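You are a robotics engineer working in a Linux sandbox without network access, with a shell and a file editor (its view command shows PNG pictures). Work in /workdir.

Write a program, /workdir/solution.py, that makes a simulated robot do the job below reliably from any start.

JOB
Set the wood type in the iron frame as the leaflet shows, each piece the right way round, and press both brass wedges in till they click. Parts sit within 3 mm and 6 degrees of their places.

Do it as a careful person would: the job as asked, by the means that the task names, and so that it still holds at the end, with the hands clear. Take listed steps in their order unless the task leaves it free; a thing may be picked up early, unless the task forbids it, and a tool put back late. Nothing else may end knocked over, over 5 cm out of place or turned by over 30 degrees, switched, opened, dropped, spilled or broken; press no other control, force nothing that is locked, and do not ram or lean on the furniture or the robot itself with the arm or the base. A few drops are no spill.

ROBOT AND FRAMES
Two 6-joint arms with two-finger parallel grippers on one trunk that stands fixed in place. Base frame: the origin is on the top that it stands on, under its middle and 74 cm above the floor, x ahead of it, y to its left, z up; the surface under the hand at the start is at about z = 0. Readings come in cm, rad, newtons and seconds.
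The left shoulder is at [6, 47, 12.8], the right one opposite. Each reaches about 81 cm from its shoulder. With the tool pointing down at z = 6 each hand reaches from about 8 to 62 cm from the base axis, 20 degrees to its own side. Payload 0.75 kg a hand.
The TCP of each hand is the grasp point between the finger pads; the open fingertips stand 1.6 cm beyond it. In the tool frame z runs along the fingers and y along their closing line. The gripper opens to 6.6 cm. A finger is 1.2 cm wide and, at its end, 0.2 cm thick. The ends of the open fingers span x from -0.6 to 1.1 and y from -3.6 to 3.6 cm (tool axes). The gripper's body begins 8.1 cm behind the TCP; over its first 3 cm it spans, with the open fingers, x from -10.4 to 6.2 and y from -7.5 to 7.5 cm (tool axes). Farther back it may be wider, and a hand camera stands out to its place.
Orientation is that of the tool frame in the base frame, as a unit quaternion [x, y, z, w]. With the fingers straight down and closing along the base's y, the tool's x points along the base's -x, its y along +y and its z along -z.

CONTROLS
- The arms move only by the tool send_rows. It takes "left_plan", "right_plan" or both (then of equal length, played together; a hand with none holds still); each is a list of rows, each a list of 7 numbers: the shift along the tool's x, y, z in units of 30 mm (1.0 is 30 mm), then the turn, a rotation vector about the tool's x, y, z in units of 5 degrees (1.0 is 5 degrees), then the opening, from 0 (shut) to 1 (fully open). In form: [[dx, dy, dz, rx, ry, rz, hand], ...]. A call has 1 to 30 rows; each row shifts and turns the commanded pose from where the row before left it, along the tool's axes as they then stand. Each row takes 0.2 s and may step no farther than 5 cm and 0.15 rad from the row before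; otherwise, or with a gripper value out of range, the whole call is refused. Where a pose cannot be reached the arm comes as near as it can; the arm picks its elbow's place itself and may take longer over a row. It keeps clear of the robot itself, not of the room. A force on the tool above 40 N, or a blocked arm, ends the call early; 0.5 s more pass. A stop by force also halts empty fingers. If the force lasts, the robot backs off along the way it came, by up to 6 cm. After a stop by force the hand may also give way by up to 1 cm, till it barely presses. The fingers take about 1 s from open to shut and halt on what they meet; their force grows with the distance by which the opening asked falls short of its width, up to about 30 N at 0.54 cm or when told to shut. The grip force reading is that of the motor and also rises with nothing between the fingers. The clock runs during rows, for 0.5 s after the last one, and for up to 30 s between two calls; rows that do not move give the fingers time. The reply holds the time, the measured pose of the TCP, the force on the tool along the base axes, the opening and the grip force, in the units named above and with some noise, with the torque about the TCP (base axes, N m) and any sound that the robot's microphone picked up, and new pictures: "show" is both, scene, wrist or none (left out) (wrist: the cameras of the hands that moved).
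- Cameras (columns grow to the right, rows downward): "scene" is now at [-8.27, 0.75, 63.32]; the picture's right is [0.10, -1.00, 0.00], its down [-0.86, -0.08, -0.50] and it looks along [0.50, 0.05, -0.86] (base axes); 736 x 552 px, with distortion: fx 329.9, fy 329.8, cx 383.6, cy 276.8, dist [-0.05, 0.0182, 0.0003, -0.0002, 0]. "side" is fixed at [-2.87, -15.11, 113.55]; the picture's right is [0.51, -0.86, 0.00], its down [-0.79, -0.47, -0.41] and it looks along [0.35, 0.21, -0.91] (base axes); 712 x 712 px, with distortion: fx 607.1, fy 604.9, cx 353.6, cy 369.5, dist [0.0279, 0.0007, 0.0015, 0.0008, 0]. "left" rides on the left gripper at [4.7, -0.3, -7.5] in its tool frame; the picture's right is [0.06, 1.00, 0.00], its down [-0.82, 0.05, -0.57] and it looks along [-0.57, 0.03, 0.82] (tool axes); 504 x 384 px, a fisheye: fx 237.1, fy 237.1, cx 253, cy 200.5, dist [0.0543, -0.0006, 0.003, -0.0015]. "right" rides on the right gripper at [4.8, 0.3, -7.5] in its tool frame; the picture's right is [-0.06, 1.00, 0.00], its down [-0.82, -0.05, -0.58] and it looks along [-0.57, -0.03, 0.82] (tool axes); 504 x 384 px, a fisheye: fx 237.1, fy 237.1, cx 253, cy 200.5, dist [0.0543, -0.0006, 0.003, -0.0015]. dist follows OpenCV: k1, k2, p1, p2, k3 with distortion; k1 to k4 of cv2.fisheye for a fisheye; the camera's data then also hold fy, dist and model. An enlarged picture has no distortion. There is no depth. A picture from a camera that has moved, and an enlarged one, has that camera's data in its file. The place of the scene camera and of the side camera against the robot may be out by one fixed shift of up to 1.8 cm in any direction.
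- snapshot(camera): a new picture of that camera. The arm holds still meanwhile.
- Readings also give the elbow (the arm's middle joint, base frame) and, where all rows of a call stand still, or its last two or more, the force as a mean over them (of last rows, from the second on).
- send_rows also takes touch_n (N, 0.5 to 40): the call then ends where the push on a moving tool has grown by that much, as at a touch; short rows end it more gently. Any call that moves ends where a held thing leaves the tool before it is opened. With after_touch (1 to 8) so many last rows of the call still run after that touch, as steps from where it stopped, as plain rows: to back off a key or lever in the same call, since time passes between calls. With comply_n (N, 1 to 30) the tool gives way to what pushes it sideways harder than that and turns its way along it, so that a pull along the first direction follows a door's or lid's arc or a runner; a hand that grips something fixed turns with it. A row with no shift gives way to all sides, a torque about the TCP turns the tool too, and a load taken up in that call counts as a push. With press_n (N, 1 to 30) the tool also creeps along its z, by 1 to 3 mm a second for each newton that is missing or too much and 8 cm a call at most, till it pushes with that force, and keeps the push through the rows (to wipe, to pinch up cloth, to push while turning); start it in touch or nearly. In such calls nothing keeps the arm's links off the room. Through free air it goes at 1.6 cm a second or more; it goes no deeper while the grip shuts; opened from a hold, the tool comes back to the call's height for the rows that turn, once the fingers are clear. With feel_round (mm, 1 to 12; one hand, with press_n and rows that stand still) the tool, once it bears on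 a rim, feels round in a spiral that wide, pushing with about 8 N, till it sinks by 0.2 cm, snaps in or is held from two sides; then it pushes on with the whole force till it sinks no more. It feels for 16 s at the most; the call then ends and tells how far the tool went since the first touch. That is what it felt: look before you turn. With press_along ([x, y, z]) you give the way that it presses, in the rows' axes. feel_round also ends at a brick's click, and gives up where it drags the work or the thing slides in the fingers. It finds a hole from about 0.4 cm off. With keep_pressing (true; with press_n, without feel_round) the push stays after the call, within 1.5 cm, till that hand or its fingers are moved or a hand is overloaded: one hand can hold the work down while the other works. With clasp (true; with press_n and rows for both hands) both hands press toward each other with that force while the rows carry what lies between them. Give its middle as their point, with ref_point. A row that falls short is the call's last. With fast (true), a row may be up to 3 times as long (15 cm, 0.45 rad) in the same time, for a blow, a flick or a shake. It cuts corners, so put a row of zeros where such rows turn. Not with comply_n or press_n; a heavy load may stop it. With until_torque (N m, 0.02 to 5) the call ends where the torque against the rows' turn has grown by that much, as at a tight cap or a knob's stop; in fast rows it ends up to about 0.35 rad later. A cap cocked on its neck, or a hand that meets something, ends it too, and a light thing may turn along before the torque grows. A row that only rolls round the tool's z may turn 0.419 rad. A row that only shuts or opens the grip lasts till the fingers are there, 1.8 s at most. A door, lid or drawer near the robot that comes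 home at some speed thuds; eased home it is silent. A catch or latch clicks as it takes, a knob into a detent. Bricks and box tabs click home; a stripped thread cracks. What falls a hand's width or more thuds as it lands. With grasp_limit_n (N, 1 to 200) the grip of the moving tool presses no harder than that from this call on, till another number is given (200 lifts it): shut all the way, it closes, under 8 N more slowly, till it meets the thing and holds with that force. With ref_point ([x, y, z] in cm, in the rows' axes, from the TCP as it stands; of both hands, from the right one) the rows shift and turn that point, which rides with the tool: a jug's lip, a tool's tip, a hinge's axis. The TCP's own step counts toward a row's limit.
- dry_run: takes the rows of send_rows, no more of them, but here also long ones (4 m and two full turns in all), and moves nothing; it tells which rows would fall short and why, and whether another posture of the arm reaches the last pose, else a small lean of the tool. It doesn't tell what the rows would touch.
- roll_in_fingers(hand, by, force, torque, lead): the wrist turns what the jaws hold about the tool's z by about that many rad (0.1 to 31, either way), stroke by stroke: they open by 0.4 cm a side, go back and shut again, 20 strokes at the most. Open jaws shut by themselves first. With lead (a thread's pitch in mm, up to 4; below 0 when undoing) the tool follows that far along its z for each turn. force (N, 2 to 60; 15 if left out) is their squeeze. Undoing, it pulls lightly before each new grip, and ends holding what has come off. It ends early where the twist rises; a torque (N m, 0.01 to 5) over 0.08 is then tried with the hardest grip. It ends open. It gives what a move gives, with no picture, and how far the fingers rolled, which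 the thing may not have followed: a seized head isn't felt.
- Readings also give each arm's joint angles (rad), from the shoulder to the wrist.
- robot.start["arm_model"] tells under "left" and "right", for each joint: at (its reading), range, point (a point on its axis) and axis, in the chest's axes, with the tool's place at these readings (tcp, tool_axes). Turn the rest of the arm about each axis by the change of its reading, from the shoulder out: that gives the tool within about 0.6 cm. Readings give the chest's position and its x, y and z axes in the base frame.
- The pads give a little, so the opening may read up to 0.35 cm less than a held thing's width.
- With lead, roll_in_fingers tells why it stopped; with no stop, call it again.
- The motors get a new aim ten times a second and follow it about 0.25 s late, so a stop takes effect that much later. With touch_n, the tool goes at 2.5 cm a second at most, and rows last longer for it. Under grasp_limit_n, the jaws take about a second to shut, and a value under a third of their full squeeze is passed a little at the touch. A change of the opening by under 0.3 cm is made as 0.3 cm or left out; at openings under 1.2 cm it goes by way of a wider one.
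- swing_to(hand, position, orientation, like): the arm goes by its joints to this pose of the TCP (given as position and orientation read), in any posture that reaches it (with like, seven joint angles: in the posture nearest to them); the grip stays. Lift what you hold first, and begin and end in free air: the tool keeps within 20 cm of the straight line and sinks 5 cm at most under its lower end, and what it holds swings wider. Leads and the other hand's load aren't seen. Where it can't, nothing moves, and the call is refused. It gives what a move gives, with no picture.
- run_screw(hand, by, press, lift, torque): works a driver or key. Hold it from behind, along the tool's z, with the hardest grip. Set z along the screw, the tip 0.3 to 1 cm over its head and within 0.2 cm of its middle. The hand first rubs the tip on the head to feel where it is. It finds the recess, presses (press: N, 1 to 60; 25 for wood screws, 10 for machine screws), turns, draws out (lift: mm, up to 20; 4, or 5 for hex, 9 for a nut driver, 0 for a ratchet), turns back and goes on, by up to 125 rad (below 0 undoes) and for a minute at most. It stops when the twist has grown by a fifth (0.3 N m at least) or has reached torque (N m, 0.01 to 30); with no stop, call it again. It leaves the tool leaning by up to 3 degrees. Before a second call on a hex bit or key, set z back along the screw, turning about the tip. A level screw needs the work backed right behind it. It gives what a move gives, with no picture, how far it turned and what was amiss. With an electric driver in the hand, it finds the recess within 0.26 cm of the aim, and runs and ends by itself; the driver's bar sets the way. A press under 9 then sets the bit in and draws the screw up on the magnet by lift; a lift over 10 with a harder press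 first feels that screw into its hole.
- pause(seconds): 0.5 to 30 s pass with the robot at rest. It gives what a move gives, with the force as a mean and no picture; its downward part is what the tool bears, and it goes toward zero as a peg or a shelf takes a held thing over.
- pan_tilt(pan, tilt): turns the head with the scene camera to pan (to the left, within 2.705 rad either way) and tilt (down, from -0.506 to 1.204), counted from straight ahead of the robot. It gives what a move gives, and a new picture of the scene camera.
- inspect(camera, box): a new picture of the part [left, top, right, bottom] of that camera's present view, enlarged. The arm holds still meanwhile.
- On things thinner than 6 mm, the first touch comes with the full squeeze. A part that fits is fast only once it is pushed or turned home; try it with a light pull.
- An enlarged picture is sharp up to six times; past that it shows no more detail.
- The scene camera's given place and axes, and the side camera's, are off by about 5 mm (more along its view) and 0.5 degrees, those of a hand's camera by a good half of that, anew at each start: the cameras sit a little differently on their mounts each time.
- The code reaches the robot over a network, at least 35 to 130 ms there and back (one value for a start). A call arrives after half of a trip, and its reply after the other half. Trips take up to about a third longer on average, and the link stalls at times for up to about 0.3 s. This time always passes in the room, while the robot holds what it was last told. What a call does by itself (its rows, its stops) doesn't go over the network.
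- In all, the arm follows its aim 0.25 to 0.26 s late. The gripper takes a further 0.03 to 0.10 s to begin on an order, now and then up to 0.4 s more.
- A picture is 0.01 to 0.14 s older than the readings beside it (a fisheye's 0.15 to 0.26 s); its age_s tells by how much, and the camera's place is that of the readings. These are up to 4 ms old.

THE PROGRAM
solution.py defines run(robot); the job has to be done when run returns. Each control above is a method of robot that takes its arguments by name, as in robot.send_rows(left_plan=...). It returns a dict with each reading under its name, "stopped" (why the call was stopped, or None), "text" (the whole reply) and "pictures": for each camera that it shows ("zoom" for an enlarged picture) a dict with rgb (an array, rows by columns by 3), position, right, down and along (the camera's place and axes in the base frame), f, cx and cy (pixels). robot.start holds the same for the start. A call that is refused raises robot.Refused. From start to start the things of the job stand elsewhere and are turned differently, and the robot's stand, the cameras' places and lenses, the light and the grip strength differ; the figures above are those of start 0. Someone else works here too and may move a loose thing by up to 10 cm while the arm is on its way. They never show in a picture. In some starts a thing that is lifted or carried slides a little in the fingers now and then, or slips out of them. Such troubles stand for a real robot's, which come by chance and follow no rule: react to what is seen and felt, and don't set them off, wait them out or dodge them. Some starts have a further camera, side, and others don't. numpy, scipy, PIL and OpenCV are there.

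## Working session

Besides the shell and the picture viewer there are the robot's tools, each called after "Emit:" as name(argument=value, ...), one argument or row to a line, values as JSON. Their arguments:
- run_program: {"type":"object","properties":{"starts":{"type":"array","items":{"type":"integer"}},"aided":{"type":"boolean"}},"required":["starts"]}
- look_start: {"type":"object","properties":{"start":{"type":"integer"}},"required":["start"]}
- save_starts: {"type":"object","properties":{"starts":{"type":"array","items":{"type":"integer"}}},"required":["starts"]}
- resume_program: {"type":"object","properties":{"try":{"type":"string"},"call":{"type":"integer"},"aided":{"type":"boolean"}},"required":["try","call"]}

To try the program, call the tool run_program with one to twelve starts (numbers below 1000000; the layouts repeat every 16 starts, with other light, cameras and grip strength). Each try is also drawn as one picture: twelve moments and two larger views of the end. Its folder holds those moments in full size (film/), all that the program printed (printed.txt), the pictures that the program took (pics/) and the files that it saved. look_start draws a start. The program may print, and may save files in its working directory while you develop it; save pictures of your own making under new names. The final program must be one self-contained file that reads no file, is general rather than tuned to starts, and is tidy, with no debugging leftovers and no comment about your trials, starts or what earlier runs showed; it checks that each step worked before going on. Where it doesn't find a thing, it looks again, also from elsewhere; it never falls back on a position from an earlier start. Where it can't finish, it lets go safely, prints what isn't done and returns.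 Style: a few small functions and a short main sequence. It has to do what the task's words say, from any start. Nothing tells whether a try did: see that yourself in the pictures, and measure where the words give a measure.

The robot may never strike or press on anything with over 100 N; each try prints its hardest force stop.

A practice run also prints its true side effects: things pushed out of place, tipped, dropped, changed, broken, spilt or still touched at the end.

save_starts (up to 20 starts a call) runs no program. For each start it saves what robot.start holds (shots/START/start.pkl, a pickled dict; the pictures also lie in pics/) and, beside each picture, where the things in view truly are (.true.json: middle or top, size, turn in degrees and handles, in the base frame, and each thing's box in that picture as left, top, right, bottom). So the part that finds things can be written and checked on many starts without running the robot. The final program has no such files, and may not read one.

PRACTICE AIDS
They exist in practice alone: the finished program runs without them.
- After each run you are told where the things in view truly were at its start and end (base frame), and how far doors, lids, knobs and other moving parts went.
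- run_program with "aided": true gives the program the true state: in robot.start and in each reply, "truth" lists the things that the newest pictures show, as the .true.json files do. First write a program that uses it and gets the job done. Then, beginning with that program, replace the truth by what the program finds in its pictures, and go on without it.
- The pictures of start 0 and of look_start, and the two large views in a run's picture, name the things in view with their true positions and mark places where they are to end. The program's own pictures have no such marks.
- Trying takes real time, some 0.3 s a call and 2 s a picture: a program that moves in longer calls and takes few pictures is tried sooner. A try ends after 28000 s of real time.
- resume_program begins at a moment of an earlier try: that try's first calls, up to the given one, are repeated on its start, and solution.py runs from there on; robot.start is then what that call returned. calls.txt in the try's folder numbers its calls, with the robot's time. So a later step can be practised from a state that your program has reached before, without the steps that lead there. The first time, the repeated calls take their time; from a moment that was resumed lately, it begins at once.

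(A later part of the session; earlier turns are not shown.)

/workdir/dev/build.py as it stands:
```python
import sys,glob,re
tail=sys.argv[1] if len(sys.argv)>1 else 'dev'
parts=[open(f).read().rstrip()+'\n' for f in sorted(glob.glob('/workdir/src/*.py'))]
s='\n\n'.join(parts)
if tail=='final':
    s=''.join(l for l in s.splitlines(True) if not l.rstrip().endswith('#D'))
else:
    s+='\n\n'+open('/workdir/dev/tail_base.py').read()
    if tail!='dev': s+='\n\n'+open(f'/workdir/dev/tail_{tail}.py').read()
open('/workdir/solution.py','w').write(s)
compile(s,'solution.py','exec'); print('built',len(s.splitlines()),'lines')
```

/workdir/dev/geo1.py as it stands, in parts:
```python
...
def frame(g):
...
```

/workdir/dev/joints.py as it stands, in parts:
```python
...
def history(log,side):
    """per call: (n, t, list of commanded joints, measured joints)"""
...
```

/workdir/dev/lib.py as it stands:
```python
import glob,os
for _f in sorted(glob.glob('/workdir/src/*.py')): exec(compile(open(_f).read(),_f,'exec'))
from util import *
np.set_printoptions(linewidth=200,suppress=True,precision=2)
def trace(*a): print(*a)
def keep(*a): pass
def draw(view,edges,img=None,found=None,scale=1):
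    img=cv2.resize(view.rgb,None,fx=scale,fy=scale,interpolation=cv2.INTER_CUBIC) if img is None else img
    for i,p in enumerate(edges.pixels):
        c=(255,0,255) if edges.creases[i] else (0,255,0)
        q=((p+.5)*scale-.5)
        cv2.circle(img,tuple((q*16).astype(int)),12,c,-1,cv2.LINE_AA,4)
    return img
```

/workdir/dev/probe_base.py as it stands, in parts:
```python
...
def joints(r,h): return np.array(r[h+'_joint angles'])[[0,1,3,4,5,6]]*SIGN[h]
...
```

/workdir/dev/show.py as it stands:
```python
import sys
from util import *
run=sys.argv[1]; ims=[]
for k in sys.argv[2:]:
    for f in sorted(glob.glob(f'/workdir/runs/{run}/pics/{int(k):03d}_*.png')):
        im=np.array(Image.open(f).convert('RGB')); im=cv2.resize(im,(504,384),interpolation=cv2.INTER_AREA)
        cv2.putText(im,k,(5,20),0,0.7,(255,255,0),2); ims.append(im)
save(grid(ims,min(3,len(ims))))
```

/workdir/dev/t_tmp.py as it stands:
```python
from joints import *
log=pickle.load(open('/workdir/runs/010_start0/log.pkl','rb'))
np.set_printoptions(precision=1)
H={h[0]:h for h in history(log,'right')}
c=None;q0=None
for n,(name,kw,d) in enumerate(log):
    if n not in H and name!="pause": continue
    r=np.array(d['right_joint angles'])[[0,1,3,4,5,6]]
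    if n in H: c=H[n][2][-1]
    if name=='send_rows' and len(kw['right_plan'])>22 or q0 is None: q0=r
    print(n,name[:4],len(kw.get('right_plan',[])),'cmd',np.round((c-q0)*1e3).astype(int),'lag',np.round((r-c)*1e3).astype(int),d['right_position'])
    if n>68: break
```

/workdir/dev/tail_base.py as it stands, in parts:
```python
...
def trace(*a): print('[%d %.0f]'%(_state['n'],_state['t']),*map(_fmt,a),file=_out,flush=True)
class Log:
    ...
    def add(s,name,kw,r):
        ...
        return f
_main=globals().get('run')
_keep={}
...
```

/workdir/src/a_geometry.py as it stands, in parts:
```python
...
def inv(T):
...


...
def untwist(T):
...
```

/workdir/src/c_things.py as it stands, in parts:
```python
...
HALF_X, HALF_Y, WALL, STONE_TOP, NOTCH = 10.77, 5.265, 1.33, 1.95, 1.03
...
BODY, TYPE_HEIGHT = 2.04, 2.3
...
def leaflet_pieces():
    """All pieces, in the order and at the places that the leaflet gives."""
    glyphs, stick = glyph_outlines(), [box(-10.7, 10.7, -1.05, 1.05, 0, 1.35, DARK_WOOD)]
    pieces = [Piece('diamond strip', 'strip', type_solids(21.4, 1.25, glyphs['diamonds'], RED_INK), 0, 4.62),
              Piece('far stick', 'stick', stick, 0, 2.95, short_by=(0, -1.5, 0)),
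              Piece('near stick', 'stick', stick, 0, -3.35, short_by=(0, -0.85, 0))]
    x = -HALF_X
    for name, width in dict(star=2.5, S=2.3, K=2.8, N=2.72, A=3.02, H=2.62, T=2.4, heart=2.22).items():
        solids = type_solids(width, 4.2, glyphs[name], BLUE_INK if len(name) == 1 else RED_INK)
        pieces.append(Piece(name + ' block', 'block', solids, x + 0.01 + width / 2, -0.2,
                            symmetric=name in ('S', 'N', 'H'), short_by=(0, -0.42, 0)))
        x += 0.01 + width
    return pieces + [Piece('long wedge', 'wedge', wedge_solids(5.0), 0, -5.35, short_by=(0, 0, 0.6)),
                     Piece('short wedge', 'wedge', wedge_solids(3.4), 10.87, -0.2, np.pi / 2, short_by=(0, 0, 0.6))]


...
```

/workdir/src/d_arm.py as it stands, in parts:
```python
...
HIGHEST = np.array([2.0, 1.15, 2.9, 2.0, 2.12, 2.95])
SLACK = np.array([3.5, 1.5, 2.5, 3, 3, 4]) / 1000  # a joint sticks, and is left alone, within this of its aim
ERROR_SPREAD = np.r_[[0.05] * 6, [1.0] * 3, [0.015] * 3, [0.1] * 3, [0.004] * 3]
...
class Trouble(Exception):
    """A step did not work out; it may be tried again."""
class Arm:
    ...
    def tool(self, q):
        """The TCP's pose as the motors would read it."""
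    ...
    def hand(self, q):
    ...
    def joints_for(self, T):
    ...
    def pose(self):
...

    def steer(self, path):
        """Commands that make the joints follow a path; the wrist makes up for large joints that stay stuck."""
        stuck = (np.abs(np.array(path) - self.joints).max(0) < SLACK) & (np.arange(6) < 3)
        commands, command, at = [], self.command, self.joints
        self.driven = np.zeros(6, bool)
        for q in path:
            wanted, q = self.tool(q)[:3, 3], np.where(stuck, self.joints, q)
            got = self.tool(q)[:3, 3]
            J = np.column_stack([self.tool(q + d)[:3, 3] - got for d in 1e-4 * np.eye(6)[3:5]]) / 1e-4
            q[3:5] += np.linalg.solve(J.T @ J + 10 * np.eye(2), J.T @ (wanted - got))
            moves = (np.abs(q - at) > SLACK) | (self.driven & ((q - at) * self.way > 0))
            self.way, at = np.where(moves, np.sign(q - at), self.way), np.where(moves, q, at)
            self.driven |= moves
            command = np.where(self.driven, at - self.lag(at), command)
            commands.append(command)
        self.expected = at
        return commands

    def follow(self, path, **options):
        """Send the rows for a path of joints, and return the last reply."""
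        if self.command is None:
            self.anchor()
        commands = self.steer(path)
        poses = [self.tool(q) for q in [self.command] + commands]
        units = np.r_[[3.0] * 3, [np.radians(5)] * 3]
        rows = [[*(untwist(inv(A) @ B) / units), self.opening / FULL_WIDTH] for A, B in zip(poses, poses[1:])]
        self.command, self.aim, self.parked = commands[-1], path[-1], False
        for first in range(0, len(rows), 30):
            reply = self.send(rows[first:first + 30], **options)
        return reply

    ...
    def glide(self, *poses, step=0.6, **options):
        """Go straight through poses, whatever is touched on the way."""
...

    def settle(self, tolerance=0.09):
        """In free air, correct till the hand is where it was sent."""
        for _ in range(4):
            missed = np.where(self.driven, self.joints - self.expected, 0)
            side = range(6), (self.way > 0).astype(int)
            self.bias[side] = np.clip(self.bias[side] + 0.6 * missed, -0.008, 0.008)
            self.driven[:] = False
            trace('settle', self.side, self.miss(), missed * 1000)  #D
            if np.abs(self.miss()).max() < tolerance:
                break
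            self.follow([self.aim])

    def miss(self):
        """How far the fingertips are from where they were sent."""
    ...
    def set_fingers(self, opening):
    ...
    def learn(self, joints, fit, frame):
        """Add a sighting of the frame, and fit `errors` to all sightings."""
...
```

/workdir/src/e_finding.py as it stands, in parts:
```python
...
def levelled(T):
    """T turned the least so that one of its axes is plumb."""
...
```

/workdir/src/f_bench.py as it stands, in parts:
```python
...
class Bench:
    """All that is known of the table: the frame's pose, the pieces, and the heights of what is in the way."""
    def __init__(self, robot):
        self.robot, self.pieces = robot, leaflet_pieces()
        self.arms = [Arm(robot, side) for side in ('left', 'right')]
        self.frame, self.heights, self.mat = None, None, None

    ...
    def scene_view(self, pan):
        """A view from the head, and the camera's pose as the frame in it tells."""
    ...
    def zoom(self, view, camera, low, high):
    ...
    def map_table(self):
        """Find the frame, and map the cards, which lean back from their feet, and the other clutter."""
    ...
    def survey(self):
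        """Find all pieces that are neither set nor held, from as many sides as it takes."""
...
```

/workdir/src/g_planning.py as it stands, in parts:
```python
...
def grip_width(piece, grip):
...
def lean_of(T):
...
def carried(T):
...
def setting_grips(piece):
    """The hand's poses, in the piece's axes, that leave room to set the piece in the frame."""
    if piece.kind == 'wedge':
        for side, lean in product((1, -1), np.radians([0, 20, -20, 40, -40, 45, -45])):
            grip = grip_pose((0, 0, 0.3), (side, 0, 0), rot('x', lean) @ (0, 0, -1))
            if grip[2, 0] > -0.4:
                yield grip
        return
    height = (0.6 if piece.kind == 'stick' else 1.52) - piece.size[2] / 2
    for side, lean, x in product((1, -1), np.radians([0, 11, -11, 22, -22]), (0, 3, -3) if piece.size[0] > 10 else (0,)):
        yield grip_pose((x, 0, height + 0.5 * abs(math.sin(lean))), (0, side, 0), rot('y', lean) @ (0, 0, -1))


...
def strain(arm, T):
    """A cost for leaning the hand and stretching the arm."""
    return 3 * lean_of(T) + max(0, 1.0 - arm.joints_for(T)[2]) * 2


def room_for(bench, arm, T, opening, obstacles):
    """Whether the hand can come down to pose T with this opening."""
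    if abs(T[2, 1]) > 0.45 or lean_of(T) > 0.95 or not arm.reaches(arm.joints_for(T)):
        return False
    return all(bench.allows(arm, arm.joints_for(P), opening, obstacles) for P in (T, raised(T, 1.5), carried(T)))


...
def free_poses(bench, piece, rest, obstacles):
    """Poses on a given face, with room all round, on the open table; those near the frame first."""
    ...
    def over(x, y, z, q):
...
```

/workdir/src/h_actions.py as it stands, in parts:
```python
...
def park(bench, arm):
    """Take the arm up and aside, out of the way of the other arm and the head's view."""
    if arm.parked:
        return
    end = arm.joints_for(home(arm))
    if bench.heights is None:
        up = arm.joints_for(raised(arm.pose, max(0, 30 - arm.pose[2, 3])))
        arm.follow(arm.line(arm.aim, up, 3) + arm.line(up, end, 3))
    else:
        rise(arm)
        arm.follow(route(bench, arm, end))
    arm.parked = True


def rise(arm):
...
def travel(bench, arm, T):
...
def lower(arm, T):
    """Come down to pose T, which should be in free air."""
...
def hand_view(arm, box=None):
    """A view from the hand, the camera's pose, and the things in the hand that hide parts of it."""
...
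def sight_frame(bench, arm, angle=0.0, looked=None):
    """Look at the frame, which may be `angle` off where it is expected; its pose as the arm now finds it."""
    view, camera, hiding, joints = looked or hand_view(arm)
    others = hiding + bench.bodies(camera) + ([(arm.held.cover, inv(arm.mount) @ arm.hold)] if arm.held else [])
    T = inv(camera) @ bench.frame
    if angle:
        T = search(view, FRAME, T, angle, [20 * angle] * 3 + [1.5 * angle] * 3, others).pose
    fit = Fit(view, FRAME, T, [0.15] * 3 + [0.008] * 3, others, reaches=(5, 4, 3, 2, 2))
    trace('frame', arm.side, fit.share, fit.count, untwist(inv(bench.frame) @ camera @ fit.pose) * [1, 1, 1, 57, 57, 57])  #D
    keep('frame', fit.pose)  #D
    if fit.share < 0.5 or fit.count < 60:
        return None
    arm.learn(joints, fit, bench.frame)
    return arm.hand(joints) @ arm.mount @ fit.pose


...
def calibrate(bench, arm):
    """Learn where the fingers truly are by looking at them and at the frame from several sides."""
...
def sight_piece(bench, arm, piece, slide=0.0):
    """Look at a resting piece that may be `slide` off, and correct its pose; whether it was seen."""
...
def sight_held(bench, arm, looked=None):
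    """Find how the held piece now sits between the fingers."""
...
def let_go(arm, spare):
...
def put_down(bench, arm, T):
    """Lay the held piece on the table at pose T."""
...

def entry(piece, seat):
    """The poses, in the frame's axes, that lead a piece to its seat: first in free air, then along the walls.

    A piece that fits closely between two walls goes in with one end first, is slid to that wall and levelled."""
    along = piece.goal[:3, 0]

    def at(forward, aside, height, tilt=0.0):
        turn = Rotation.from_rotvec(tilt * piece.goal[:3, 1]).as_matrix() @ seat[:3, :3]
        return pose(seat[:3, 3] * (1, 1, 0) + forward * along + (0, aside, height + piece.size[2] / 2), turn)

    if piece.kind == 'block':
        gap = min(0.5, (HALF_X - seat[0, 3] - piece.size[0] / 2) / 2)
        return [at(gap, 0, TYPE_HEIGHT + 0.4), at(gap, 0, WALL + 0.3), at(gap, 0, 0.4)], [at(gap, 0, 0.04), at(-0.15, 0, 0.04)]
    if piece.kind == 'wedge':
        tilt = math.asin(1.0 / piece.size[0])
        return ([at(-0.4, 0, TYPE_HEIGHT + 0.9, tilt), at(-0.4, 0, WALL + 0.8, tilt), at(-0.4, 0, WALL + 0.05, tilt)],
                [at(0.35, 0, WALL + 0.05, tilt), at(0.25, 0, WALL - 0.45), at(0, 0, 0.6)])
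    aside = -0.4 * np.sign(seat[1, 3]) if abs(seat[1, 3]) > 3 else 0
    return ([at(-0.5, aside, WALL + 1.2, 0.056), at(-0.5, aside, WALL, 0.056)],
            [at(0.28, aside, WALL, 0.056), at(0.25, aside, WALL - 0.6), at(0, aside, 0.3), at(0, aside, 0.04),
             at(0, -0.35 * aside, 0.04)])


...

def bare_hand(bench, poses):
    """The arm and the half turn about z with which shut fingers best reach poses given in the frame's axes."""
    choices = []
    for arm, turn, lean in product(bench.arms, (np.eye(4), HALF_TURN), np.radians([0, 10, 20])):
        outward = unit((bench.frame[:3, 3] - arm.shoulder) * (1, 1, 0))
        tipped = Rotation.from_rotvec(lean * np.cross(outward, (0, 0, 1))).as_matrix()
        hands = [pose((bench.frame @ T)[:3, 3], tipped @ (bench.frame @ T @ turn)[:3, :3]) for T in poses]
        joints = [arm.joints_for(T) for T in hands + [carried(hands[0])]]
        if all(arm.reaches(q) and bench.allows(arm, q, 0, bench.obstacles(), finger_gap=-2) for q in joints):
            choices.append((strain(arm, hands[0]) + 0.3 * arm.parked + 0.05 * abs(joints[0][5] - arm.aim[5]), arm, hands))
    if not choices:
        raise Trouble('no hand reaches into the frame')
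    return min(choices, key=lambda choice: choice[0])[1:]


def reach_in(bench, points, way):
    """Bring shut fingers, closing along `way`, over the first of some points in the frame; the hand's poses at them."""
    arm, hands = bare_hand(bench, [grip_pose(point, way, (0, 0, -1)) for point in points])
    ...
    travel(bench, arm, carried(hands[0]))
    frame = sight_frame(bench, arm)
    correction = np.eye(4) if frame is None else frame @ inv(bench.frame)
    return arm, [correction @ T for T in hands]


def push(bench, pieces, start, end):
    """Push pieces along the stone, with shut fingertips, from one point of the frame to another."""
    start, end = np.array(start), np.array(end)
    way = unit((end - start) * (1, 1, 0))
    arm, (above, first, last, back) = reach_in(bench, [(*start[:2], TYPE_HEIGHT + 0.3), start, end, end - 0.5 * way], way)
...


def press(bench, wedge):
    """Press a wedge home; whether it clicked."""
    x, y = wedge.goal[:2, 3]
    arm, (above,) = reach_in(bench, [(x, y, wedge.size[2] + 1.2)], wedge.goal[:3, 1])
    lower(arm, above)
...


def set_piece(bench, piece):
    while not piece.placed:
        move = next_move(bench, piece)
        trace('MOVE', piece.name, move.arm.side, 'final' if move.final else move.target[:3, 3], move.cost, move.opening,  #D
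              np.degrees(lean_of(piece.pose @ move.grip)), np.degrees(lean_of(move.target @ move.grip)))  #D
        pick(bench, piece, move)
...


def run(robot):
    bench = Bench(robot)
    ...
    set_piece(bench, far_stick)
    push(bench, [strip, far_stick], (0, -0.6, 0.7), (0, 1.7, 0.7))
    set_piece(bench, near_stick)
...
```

```bash
cd /workdir/dev; sed -i 's/if n>68: break//; s/^    print(n,name/    if n>66: print(n,name/; s/>22 or q0 is None/>22 or q0 is None or n==67/' t_tmp.py; python t_tmp.py; grep q0 ../runs/010_start0/trace.txt
```

```text
67 send 10 cmd [ -5 -30  -1   0  -3   2] lag [ 5 30  1  0  3 -2] [26.86, -14.31, 13.4]
68 paus 0 cmd [ -5 -30  -1   0  -3   2] lag [ 5 30  2  0  3 -2] [26.85, -14.33, 13.4]
69 paus 0 cmd [ -5 -30  -1   0  -3   2] lag [ 5 28  2  0  3 -2] [26.85, -14.35, 13.41]
70 paus 0 cmd [ -5 -30  -1   0  -3   2] lag [ 5 28  4  0  3 -2] [26.84, -14.36, 13.41]
71 paus 0 cmd [ -5 -30  -1   0  -3   2] lag [ 5 28  4  0  3 -2] [26.83, -14.36, 13.43]
72 send 5 cmd [ -3 -22   5   2  -1   4] lag [ 3 18  7  0 -6  3] [26.78, -14.4, 13.18]
73 send 5 cmd [ -1 -14  11   4   1   6] lag [ 1 10  6  0 -6 -1] [26.63, -14.55, 13.02]
74 send 5 cmd [ 1 -6 17  6  3  8] lag [-1  2  5 -1 -6  0] [26.46, -14.67, 12.89]
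75 send 5 cmd [ 3  2 23  8  5 10] lag [-1  3  3 -1 -3  0] [26.31, -14.77, 12.51]
76 send 5 cmd [ 5 10 29 10  7 12] lag [-2  4  4  1  0  0] [26.04, -15.04, 12.0]
77 send 5 cmd [ 7 18 35 12  9 14] lag [-2  4  3  2 -4  0] [25.83, -15.04, 11.52]
78 send 5 cmd [ 5 10 29 10  7 12] lag [ 0 12 11  2 -5  2] [25.87, -15.02, 11.51]
79 send 5 cmd [ 3  2 23  8  5 10] lag [ 2 19 13  1 -1  4] [25.99, -15.01, 11.61]
80 send 5 cmd [ 1 -6 17  6  3  8] lag [ 4 27 16  3  1  6] [26.06, -14.91, 11.73]
81 send 5 cmd [ -1 -14  11   4   1   6] lag [ 4 28 15  5  1  8] [26.2, -14.75, 12.15]
82 send 5 cmd [ -3 -22   5   2  -1   4] lag [ 3 29 12  5  0 -3] [26.49, -14.58, 12.66]
83 send 5 cmd [ -5 -30  -1   0  -3   2] lag [ 2 28 13  2  2 -2] [26.79, -14.58, 13.12]
84 send 5 cmd [ -7 -38  -7  -2  -5   0] lag [ 4 27 19  4 -3  0] [26.89, -14.43, 13.51]
85 send 5 cmd [ -9 -46 -13  -4  -7  -2] lag [ 6 23 16  2 -3  2] [27.07, -14.27, 14.18]
86 send 5 cmd [-11 -54 -19  -6  -9  -4] lag [ 2 28 13  4  2 -3] [27.32, -14.27, 14.56]
87 send 5 cmd [-13 -62 -25  -8 -11  -6] lag [ 3 29 18  3  1 -3] [27.46, -14.21, 14.88]
88 send 5 cmd [-15 -70 -31 -10 -13  -8] lag [ 5 28 17  1 -1  1] [27.66, -14.06, 15.43]
89 send 5 cmd [-17 -78 -37 -12 -15 -10] lag [ 3 27 19  3  0 -1] [27.83, -14.05, 15.89]
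90 send 5 cmd [-15 -70 -31 -10 -13  -8] lag [ 1 19 11  1 -6 -3] [27.89, -13.94, 15.95]
91 send 5 cmd [-13 -62 -25  -8 -11  -6] lag [-1 11  5  1 -6 -5] [27.84, -13.99, 15.94]
92 send 5 cmd [-11 -54 -19  -6  -9  -4] lag [-1  5  5 -1 -5 -5] [27.65, -14.09, 15.7]
93 send 5 cmd [ -9 -46 -13  -4  -7  -2] lag [-1  2  9  2 -7 -7] [27.44, -14.21, 15.21]
94 send 5 cmd [ -7 -38  -7  -2  -5   0] lag [ 0  3  5  4 -5 -6] [27.18, -14.21, 14.78]
95 send 5 cmd [ -5 -30  -1   0  -3   2] lag [ 3  2  4  0 -4 -2] [26.96, -14.27, 14.38]
96 send 14 cmd [ -4 -33  -9  -8   0   8] lag [ 2 15 10  1 -3  2] [27.08, -14.37, 14.04]
97 paus 0 cmd [ -4 -33  -9  -8   0   8] lag [ 2 15 10  1 -3  2] [27.08, -14.37, 14.04]
98 send 14 cmd [ -6 -36   4  -8  -8   6] lag [-1 17  8  1 -2  1] [27.1, -14.6, 13.78]
99 paus 0 cmd [ -6 -36   4  -8  -8   6] lag [-1 17  8  1 -2  1] [27.1, -14.61, 13.78]
100 send 14 cmd [-18 -28  -4   1  -4   3] lag [-1 16 11  1 -3  4] [27.43, -14.69, 13.69]
101 paus 0 cmd [-18 -28  -4   1  -4   3] lag [-1 16 11  1 -3  4] [27.43, -14.69, 13.7]
102 send 14 cmd [ -1 -35   8   4   2   9] lag [ 1 19  7  1 -3  1] [26.59, -14.58, 13.58]
103 paus 0 cmd [ -1 -35   8   4   2   9] lag [ 1 19  9  1 -3  1] [26.59, -14.58, 13.59]
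104 send 14 cmd [  0 -25   0  -8  -4  -2] lag [ 0 16  8  3 -3 -4] [26.87, -14.42, 13.53]
105 paus 0 cmd [  0 -25   0  -8  -4  -2] lag [ 0 16  8  3 -3 -4] [26.87, -14.42, 13.54]
106 send 14 cmd [-13 -28  -4  -6 -10   4] lag [-1 21  9  3 -4 -3] [27.44, -14.44, 13.55]
107 paus 0 cmd [-13 -28  -4  -6 -10   4] lag [-1 19  9  3 -4 -3] [27.43, -14.45, 13.55]
108 send 14 cmd [ -3 -22  -1   6   5   9] lag [ 1 15  6  1  0 -1] [26.7, -14.44, 13.58]
109 paus 0 cmd [ -3 -22  -1   6   5   9] lag [ 1 15  4  1  2 -1] [26.7, -14.44, 13.59]
110 send 14 cmd [-19 -23   1   3  -1   4] lag [ 2 23  2  1 -2 -1] [27.36, -14.65, 13.32]
111 paus 0 cmd [-19 -23   1   3  -1   4] lag [ 2 21  4  1 -2 -1] [27.35, -14.66, 13.31]
112 send 22 cmd [ -3 -32 -12  -1  -8   9] lag [ 0 18  6  3 -4  1] [27.19, -14.0, 14.07]
113 paus 0 cmd [ -3 -32 -12  -1  -8   9] lag [ 0 18  6  3 -4  1] [27.19, -14.0, 14.07]
114 send 22 cmd [ -7 -29  -6  -3  -3  -7] lag [ 4 17  6  1 -2 -2] [27.08, -14.28, 13.86]
115 paus 0 cmd [ -7 -29  -6  -3  -3  -7] lag [ 4 17  6  1 -2 -2] [27.09, -14.28, 13.86]
116 send 22 cmd [ -3 -31  -8 -14   0   0] lag [ 1 24  4  2 -5 -4] [27.22, -14.2, 13.81]
117 paus 0 cmd [ -3 -31  -8 -14   0   0] lag [ 1 24  4  4 -1 -4] [27.17, -14.26, 13.83]
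118 send 22 cmd [ -8 -31  10   0  -3  -7] lag [ 1 19  9  2 -4  0] [26.9, -14.74, 13.33]
119 paus 0 cmd [ -8 -31  10   0  -3  -7] lag [ 1 19  9  2 -4  0] [26.9, -14.74, 13.35]
120 send 22 cmd [  5 -24   5   0   2   4] lag [ 2 17  7  2  0  3] [26.41, -14.41, 13.35]
121 paus 0 cmd [  5 -24   5   0   2   4] lag [ 2 17  7  2  0  3] [26.42, -14.4, 13.36]
122 send 22 cmd [ -1 -31 -10   6 -15   1] lag [-1 19 11  1 -6 -1] [26.99, -13.92, 13.8]
123 paus 0 cmd [ -1 -31 -10   6 -15   1] lag [-1 19 11  1 -6 -1] [26.99, -13.92, 13.81]
124 send 22 cmd [ -6 -36   3  -1  -6   5] lag [ 3 13  9  1 -2  5] [26.88, -14.43, 13.92]
125 paus 0 cmd [ -6 -36   3  -1  -6   5] lag [ 3 13  9  3 -2  5] [26.89, -14.43, 13.93]
126 send 22 cmd [ -8 -22   1  -3 -15  -6] lag [ 3 16  7  1 -4  2] [27.16, -14.3, 13.3]
127 paus 0 cmd [ -8 -22   1  -3 -15  -6] lag [ 3 16  7  1 -4  2] [27.16, -14.3, 13.3]
[5 16] q0 [ 1.03  1.06  0.2  -0.06  1.97 -0.56]
[66 148] q0 [ 1.03  0.19  1.64 -0.05  1.4  -0.53]
```

```bash
cd /workdir
python - <<'E'
import re
p='/workdir/src/d_arm.py'; s=open(p).read()
s=s.replace('''    def steer(self, path):
        """Commands that make the joints follow a path; the wrist makes up for large joints that stay stuck."""
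        stuck = (np.abs(np.array(path) - self.joints).max(0) < SLACK) & (np.arange(6) < 3)
''','''    def steer(self, path, wrist_only):
        """Commands that make the joints follow a path; the wrist makes up for large joints that stay stuck."""
        stuck = ((np.abs(np.array(path) - self.joints).max(0) < SLACK) | wrist_only) & (np.arange(6) < 3)
''')
s=s.replace('''            wanted, q = self.tool(q)[:3, 3], np.where(stuck, self.joints, q)
            got = self.tool(q)[:3, 3]
            J = np.column_stack([self.tool(q + d)[:3, 3] - got for d in 1e-4 * np.eye(6)[3:5]]) / 1e-4
''','''            wanted, q = self.hand(q)[:2, 3], np.where(stuck, self.joints, q)
            got = self.hand(q)[:2, 3]
            J = np.column_stack([self.hand(q + d)[:2, 3] - got for d in 1e-4 * np.eye(6)[3:5]]) / 1e-4
''')
s=s.replace("def follow(self, path, **options):","def follow(self, path, wrist_only=False, **options):").replace("commands = self.steer(path)","commands = self.steer(path, wrist_only)")
s=s.replace('''    def settle(self, tolerance=0.09):
        """In free air, correct till the hand is where it was sent."""
''','''    def settle(self):
        """In free air, correct till the hand is where it was sent; small misses are left to the wrist."""
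''')
s=s.replace('''            if np.abs(self.miss()).max() < tolerance:
                break
            self.follow([self.aim])
''','''            aside, high = np.linalg.norm(self.miss()[:2]), abs(self.miss()[2])
            if aside < 0.1 and high < 0.22:
                break
            self.follow([self.aim] * 2, wrist_only=aside < 0.3 and high < 0.22)
''')
s=s.replace("self.bias[side] + 0.6 * missed","self.bias[side] + 0.5 * missed")
s=s.replace("SLACK = np.array([3.5, 1.5, 2.5, 3, 3, 4])","SLACK = np.array([4.5, 1.5, 2.5, 2.5, 2.5, 4])")
open(p,'w').write(s)

p='/workdir/src/g_planning.py'; s=open(p).read()
s=s.replace('''    return 3 * lean_of(T) + max(0, 1.0 - arm.joints_for(T)[2]) * 2''','''    return 2 * lean_of(T) + 12 * max(0, 1.2 - arm.joints_for(T)[2]) ** 2''')
s=s.replace("height = (0.6 if piece.kind == 'stick' else 1.52) - piece.size[2] / 2","height = dict(stick=0.55, strip=1.3, block=1.15)[piece.kind] - piece.size[2] / 2")
s=s.replace("np.radians([0, 11, -11, 22, -22]), (0, 3, -3)","np.radians([0, 11, -11, 22, -22, 33, -33]), (0, 3, -3)")
open(p,'w').write(s)
E
grep -n "spare\b" src/g_planning.py
```

```text
65:    for spare in (1.6, 1.0, 0.6):
66:        if room_for(bench, arm, T, min(FULL_WIDTH, width + spare), obstacles):
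67:            return min(FULL_WIDTH, width + spare)
76:        spare = abs(arm.joints_for(T)[5]) < 2.8 and arm.joints_for(T)[2] > 0.62
77:        if spare and room_for(bench, arm, T, grip_width(piece, grip) + 0.6, obstacles):
```

```bash
cd /workdir; python - <<'E'
p='/workdir/src/g_planning.py'; s=open(p).read()
s=s.replace('''def room_for(bench, arm, T, opening, obstacles):''','''def room_for(bench, arm, T, opening, obstacles, gap=0.12):''')
s=s.replace("arm.joints_for(P), opening, obstacles) for P in","arm.joints_for(P), opening, obstacles, gap) for P in")
s=s.replace("grip_width(piece, grip) + 0.6, obstacles):\n            ways","grip_width(piece, grip) + 0.4, obstacles, gap=-0.1):\n            ways")
open(p,'w').write(s)
p='/workdir/src/c_things.py'; s=open(p).read()
s=s.replace("short_by=(0, -1.5, 0)","short_by=(0, -1.7, 0)").replace("short_by=(0, -0.42, 0)","short_by=(0, -0.42, 0.25)")
open(p,'w').write(s)
p='/workdir/src/h_actions.py'; s=open(p).read()
a=s.index('def entry('); b=s.index('def bare_hand')
s=s[:a]+'''def entry(piece, seat, way):
    """The poses, in the frame's axes, that lead a piece to its seat: first in free air, then along the walls.

    A piece that fits closely between two walls goes in with one end first (`way` tells which), is slid to that
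    wall and levelled."""
    foot = pose((0, 0, -piece.size[2] / 2))

    def at(forward, aside, height, tilt=0.0):
        turn = Rotation.from_rotvec(way * tilt * piece.goal[:3, 1]).as_matrix() @ seat[:3, :3]
        return pose(seat[:3, 3] * (1, 1, 0) + way * forward * piece.goal[:3, 0] + (0, aside, height), turn) @ inv(foot)

    if piece.kind == 'block':
        gap = way * min(0.6, (HALF_X - seat[0, 3] - piece.size[0] / 2) / 2)
        return [at(gap, 0, TYPE_HEIGHT + 0.5), at(gap, 0, WALL + 0.35)], [at(gap, 0, 0.25), at(-0.25 * way, 0, 0.25)]
    if piece.kind == 'wedge':
        tilt = math.asin(1.1 / piece.size[0])
        return ([at(-0.45, 0, TYPE_HEIGHT + 0.9, tilt), at(-0.45, 0, WALL + 0.9, tilt)],
                [at(-0.45, 0, WALL, tilt), at(0.35, 0, WALL, tilt), at(0.3, 0, WALL - 0.55), at(0.1, 0, 0.5)])
    aside = -0.45 * np.sign(seat[1, 3]) if abs(seat[1, 3]) > 3 else 0
    return ([at(-0.7, aside, WALL + 1.5, 0.09)],
            [at(-0.7, aside, WALL, 0.09), at(0.55, aside, WALL, 0.09), at(0.5, aside, 0.5), at(0.15, aside, -0.05),
             at(0, -0.35 * aside, -0.05)])


def insert(bench, arm, seat):
    """Set the held piece on its seat in the frame."""
    piece = arm.held
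    way = np.sign((piece.goal[:3, 0] @ (seat @ inv(arm.hold))[:3, :3]) @ (-1, 1, 0))
    for way in (way, -way, way):
        free, touching = entry(piece, seat, way)
        travel(bench, arm, carried(bench.frame @ free[0] @ inv(arm.hold)))
        sight_held(bench, arm)
        lower(arm, bench.frame @ free[0] @ inv(arm.hold))
        looked = hand_view(arm)
        sight_held(bench, arm, looked)
        sight_frame(bench, arm, looked=looked)
        for T in free:
            lower(arm, bench.frame @ T @ inv(arm.hold))
        for T in touching:
            arm.glide(bench.frame @ T @ inv(arm.hold), step=0.4)
            trace('touch', untwist(inv(bench.frame) @ arm.pose @ arm.hold @ inv(T))[3:] * 57, (inv(bench.frame) @ arm.pose @ arm.hold)[:3, 3] - seat[:3, 3], 'aim', T[:3, 3] - seat[:3, 3], arm.force, arm.joints[2])  #D
            truth(bench, arm, piece)  #D
        sight_held(bench, arm)
        at = inv(bench.frame) @ arm.pose @ arm.hold
        trace('seated', at[:3, 3] - seat[:3, 3], untwist(at @ inv(seat))[3:] * 57)  #D
        if at[2, 3] < seat[2, 3] + 0.38:
            break
    else:
        rise(arm)
        raise Trouble(f'the {piece.name} does not go into the frame')
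    let_go(arm, 0.6)
    piece.pose[2, 3] = STONE_TOP + piece.goal[2, 3]
    rise(arm)
    piece.placed = sight_piece(bench, arm, piece)
    trace('in frame', piece.name, untwist(inv(piece.goal) @ inv(bench.frame) @ piece.pose) * [1, 1, 1, 57, 57, 57])  #D
    truth(bench, arm, piece)  #D
    piece.placed = True


'''+s[b:]
s=s.replace('''    frame = sight_frame(bench, arm)
    correction = np.eye(4) if frame is None else frame @ inv(bench.frame)
    return arm, [correction @ T for T in hands]
''','''    sight_frame(bench, arm)
    return arm, hands
''')
s=s.replace('''    if fit.share < 0.5 or fit.count < 60:
        return None
    arm.learn(joints, fit, bench.frame)
    return arm.hand(joints) @ arm.mount @ fit.pose
''','''    if fit.share > 0.5 and fit.count > 60:
        arm.learn(joints, fit, bench.frame)
''').replace("where it is expected; its pose as the arm now finds it.","where it is expected, and learn the arm's errors from it.")
s=s.replace("(0, -0.6, 0.7), (0, 1.7, 0.7)","(0, -0.9, 0.7), (0, 1.9, 0.7)")
s=s.replace("    rise(arm)\n    for piece in pieces:\n        piece.pose = bench.frame @ piece.goal\n","    rise(arm)\n    for piece in pieces:\n        piece.pose = bench.frame @ piece.goal\n        truth(bench, arm, piece)  #D\n")
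open(p,'w').write(s)
p='/workdir/dev/tail_base.py'; s=open(p).read()
s=s.replace("_main=globals()",'''def truth(bench,arm,piece):
    if 'truth' not in arm.robot.start: return
    r=arm.robot.snapshot(camera=arm.side); key=piece.name.replace(' block',' type').replace('far ','').replace('near ','').replace('diamond ','').replace(' wedge',' brass').lower()
    at=(arm.pose@arm.hold if arm.held is piece else piece.pose)[:3,3]
    ts=sorted((t for t in r['truth'] if (' '+key) in ' '+t['name']),key=lambda t:np.linalg.norm(t['centre']-at))
    if ts: trace('   TRUE',ts[0]['name'],ts[0]['centre'],ts[0]['yaw'],'true-believed',bench.frame[:3,:3].T@(ts[0]['centre']-at))
_main=globals()''')
open(p,'w').write(s)
E
echo "def truth(*a): pass" >> dev/lib.py; python dev/build.py
```

```text
built 1482 lines
```

Emit:
run_program(
  starts=[0],
  aided=true,
)

```text
start 0: the program ran to its end; ended at 167 s after 72 calls; force stops 0; side effects: none; picture: runs/011_start0/film.png
truly, at the start (base frame, cm): star type block middle [16.2, 28.3, 1.2], turned -61.0 degrees; letter s type block middle [43.1, 44.9, 1.2], turned 151.0 degrees; letter k type block middle [15.9, 22.1, 1.2], turned 122.0 degrees; letter n type block middle [31.8, 52.8, 1.2], turned -43.0 degrees; letter a type block middle [26.3, 47.2, 1.2], turned 87.0 degrees; letter h type block middle [30.9, 26.8, 1.2], turned 162.0 degrees; letter t type block middle [42.9, 32.6, 1.2], turned 56.0 degrees; heart type block middle [18.0, 14.2, 1.2], turned -5.0 degrees; diamond border strip middle [25.1, -12.3, 1.2], turned -8.0 degrees; spacing stick middle [35.3, -32.7, 0.7], turned -157.0 degrees; spacing stick middle [35.8, -22.5, 0.7], turned -2.0 degrees; long brass wedge middle [31.8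, -44.2, 0.9], turned -135.0 degrees; short brass wedge middle [44.9, -46.5, 0.9], turned -168.0 degrees; type layout card middle [64.9, 26.4, 10.7], turned -98.0 degrees; leaflet middle [63.8, -16.6, 13.3], turned -88.0 degrees
truly, at the end (base frame, cm): star type block middle [16.2, 28.3, 1.2], turned -61.0 degrees; letter s type block middle [43.1, 44.9, 1.2], turned 151.0 degrees; letter k type block middle [15.9, 22.1, 1.2], turned 122.0 degrees; letter n type block middle [31.8, 52.8, 1.2], turned -43.0 degrees; letter a type block middle [26.3, 47.2, 1.2], turned 87.0 degrees; letter h type block middle [30.9, 26.8, 1.2], turned 162.0 degrees; letter t type block middle [42.9, 32.6, 1.2], turned 56.0 degrees; heart type block middle [18.0, 14.2, 1.2], turned -5.0 degrees; diamond border strip middle [21.2, -16.0, 1.2], turned -7.0 degrees; spacing stick middle [35.3, -32.7, 0.7], turned -157.0 degrees; spacing stick middle [35.8, -22.5, 0.7], turned -2.0 degrees; long brass wedge middle [31.8, -44.2, 0.9], turned -135.0 degrees; short brass wedge middle [44.9, -46.5, 0.9], turned -168.0 degrees; leaflet middle [63.8, -16.6, 13.3], turned -88.0 degrees
Traceback (most recent call last):
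  File "solution.py", line 1479, in run
    try: _main(L)
         ~~~~~^^^
  File "solution.py", line 1429, in run
    set_piece(bench, strip)
    ~~~~~~~~~^^^^^^^^^^^^^^
  File "solution.py", line 1412, in set_piece
    pick(bench, piece, move)
    ~~~~^^^^^^^^^^^^^^^^^^^^
  File "solution.py", line 1259, in pick
    raise Trouble(f'the {piece.name} is not where it was')
<run_path>.Trouble: the diamond strip is not where it was
```

```bash
cd /workdir; python - <<'E'
p='/workdir/src/h_actions.py'; s=open(p).read()
a=s.index('def run(robot):')
s=s[:a]+'''def get_ready(bench):
    """Empty and park the hands, find everything, and get to know the arms."""
    for arm in bench.arms:
        if arm.held:
            lay_aside(bench, arm)
    for arm in bench.arms:
        park(bench, arm)
    if bench.heights is None:
        bench.map_table()
    bench.survey()
    for arm in bench.arms:
        if len(arm.sightings) < 3:
            calibrate(bench, arm)
            trace('errors', np.degrees(arm.errors[:6]), arm.errors[6:9], np.degrees(arm.errors[9:12]))  #D


def set_type(bench):
    """The leaflet's steps; those that are done already are passed over."""
    strip, far_stick, near_stick, *blocks, long_wedge, short_wedge = bench.pieces
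    set_piece(bench, strip)
    set_piece(bench, far_stick)
    push(bench, [strip, far_stick], (0, -0.9, 0.7), (0, 1.9, 0.7))
    set_piece(bench, near_stick)
    for block in blocks:
        set_piece(bench, block)
    push(bench, [near_stick] + blocks, (0, -5.78, 1.0), (0, -4.4, 0.8))
    push(bench, blocks, (11.1, -0.2, 1.2), (10.0, -0.2, 1.2))
    for wedge in (long_wedge, short_wedge):
        set_piece(bench, wedge)
        press(bench, wedge)
    for arm in bench.arms:
        park(bench, arm)
    view, camera = bench.scene_view(0)
    bench.zoom(view, camera, bench.frame[:2, 3] - (9, 14), bench.frame[:2, 3] + (9, 14))


def run(robot):
    bench = Bench(robot)
    for _ in range(4):
        try:
            get_ready(bench)
            set_type(bench)
            return
        except (Trouble, robot.Refused) as trouble:
            print(f'Looking again, because {trouble}.')
            trace('TROUBLE', trouble)  #D
'''
s=s.replace('''def entry(piece''','''def lay_aside(bench, arm):
    """Put down what the hand holds, if it still does."""
    piece = arm.held
    arm.set_fingers(0)
    if arm.width < grip_width(piece, inv(arm.hold)) - 0.6:
        arm.held = None
        return
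    rise(arm)
    obstacles = bench.obstacles()
    for T in free_poses(bench, piece, levelled(arm.pose @ arm.hold)[:3, :3], obstacles):
        if room_for(bench, arm, T @ inv(arm.hold), arm.width + 1.2, obstacles):
            return put_down(bench, arm, T)
    raise Trouble(f'there is no room to put the {piece.name} down')


def entry(piece''')
s=s.replace('''    start, end = np.array(start), np.array(end)
''','''    if start in bench.done:
        return
    bench.done.add(start)
    start, end = np.array(start), np.array(end)
''')
s=s.replace('''    x, y = wedge.goal[:2, 3]
''','''    if wedge.name in bench.done:
        return
    bench.done.add(wedge.name)
    x, y = wedge.goal[:2, 3]
''')
s=s.replace('''    while not piece.placed:
        move''','''    while not piece.placed:
        if piece.pose is None:
            raise Trouble(f'the {piece.name} was not found')
        move''')
open(p,'w').write(s)
p='/workdir/src/f_bench.py'; s=open(p).read()
s=s.replace("self.frame, self.heights, self.mat = None, None, None","self.frame, self.heights, self.mat, self.done = None, None, None, set()")
open(p,'w').write(s)
E
python dev/build.py
```

```text
built 1526 lines
```

Emit:
run_program(
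  starts=[0],
  aided=true,
)

```text
start 0: the program ran to its end; ended at 602 s after 400 calls; force stops 0; side effects: ty stick is still touched; picture: runs/012_start0/film.png
truly, at the start (base frame, cm): star type block middle [16.2, 28.3, 1.2], turned -61.0 degrees; letter s type block middle [43.1, 44.9, 1.2], turned 151.0 degrees; letter k type block middle [15.9, 22.1, 1.2], turned 122.0 degrees; letter n type block middle [31.8, 52.8, 1.2], turned -43.0 degrees; letter a type block middle [26.3, 47.2, 1.2], turned 87.0 degrees; letter h type block middle [30.9, 26.8, 1.2], turned 162.0 degrees; letter t type block middle [42.9, 32.6, 1.2], turned 56.0 degrees; heart type block middle [18.0, 14.2, 1.2], turned -5.0 degrees; diamond border strip middle [25.1, -12.3, 1.2], turned -8.0 degrees; spacing stick middle [35.3, -32.7, 0.7], turned -157.0 degrees; spacing stick middle [35.8, -22.5, 0.7], turned -2.0 degrees; long brass wedge middle [31.8, -44.2, 0.9], turned -135.0 degrees; short brass wedge middle [44.9, -46.5, 0.9], turned -168.0 degrees; type layout card middle [64.9, 26.4, 10.7], turned -98.0 degrees; leaflet middle [63.8, -16.6, 13.3], turned -88.0 degrees
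truly, at the end (base frame, cm): star type block middle [16.2, 28.3, 1.2], turned -61.0 degrees; letter s type block middle [43.1, 44.9, 1.2], turned 151.0 degrees; letter k type block middle [15.9, 22.1, 1.2], turned 122.0 degrees; letter n type block middle [31.8, 52.8, 1.2], turned -43.0 degrees; letter a type block middle [26.3, 47.2, 1.2], turned 87.0 degrees; letter h type block middle [30.9, 26.8, 1.2], turned 162.0 degrees; letter t type block middle [42.9, 32.6, 1.2], turned 56.0 degrees; heart type block middle [18.1, 14.9, 1.2], turned -5.0 degrees; diamond border strip middle [40.0, 5.0, 3.2], turned -90.0 degrees; spacing stick middle [31.1, 5.1, 8.4], turned -90.0 degrees; spacing stick middle [38.3, 5.0, 2.7], turned -90.0 degrees; long brass wedge middle [31.8, -44.2, 0.9], turned -135.0 degrees; short brass wedge middle [44.9, -46.5, 0.9], turned -168.0 degrees; leaflet middle [63.8, -16.6, 13.3], turned -88.0 degrees; type layout card middle [64.9, 26.4, 10.7], turned -98.0 degrees
Looking again, because the far stick is not where it was.
Looking again, because the far stick does not go into the frame.
Looking again, because the right hand met something on its way down.
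Looking again, because the near stick does not go into the frame.
```

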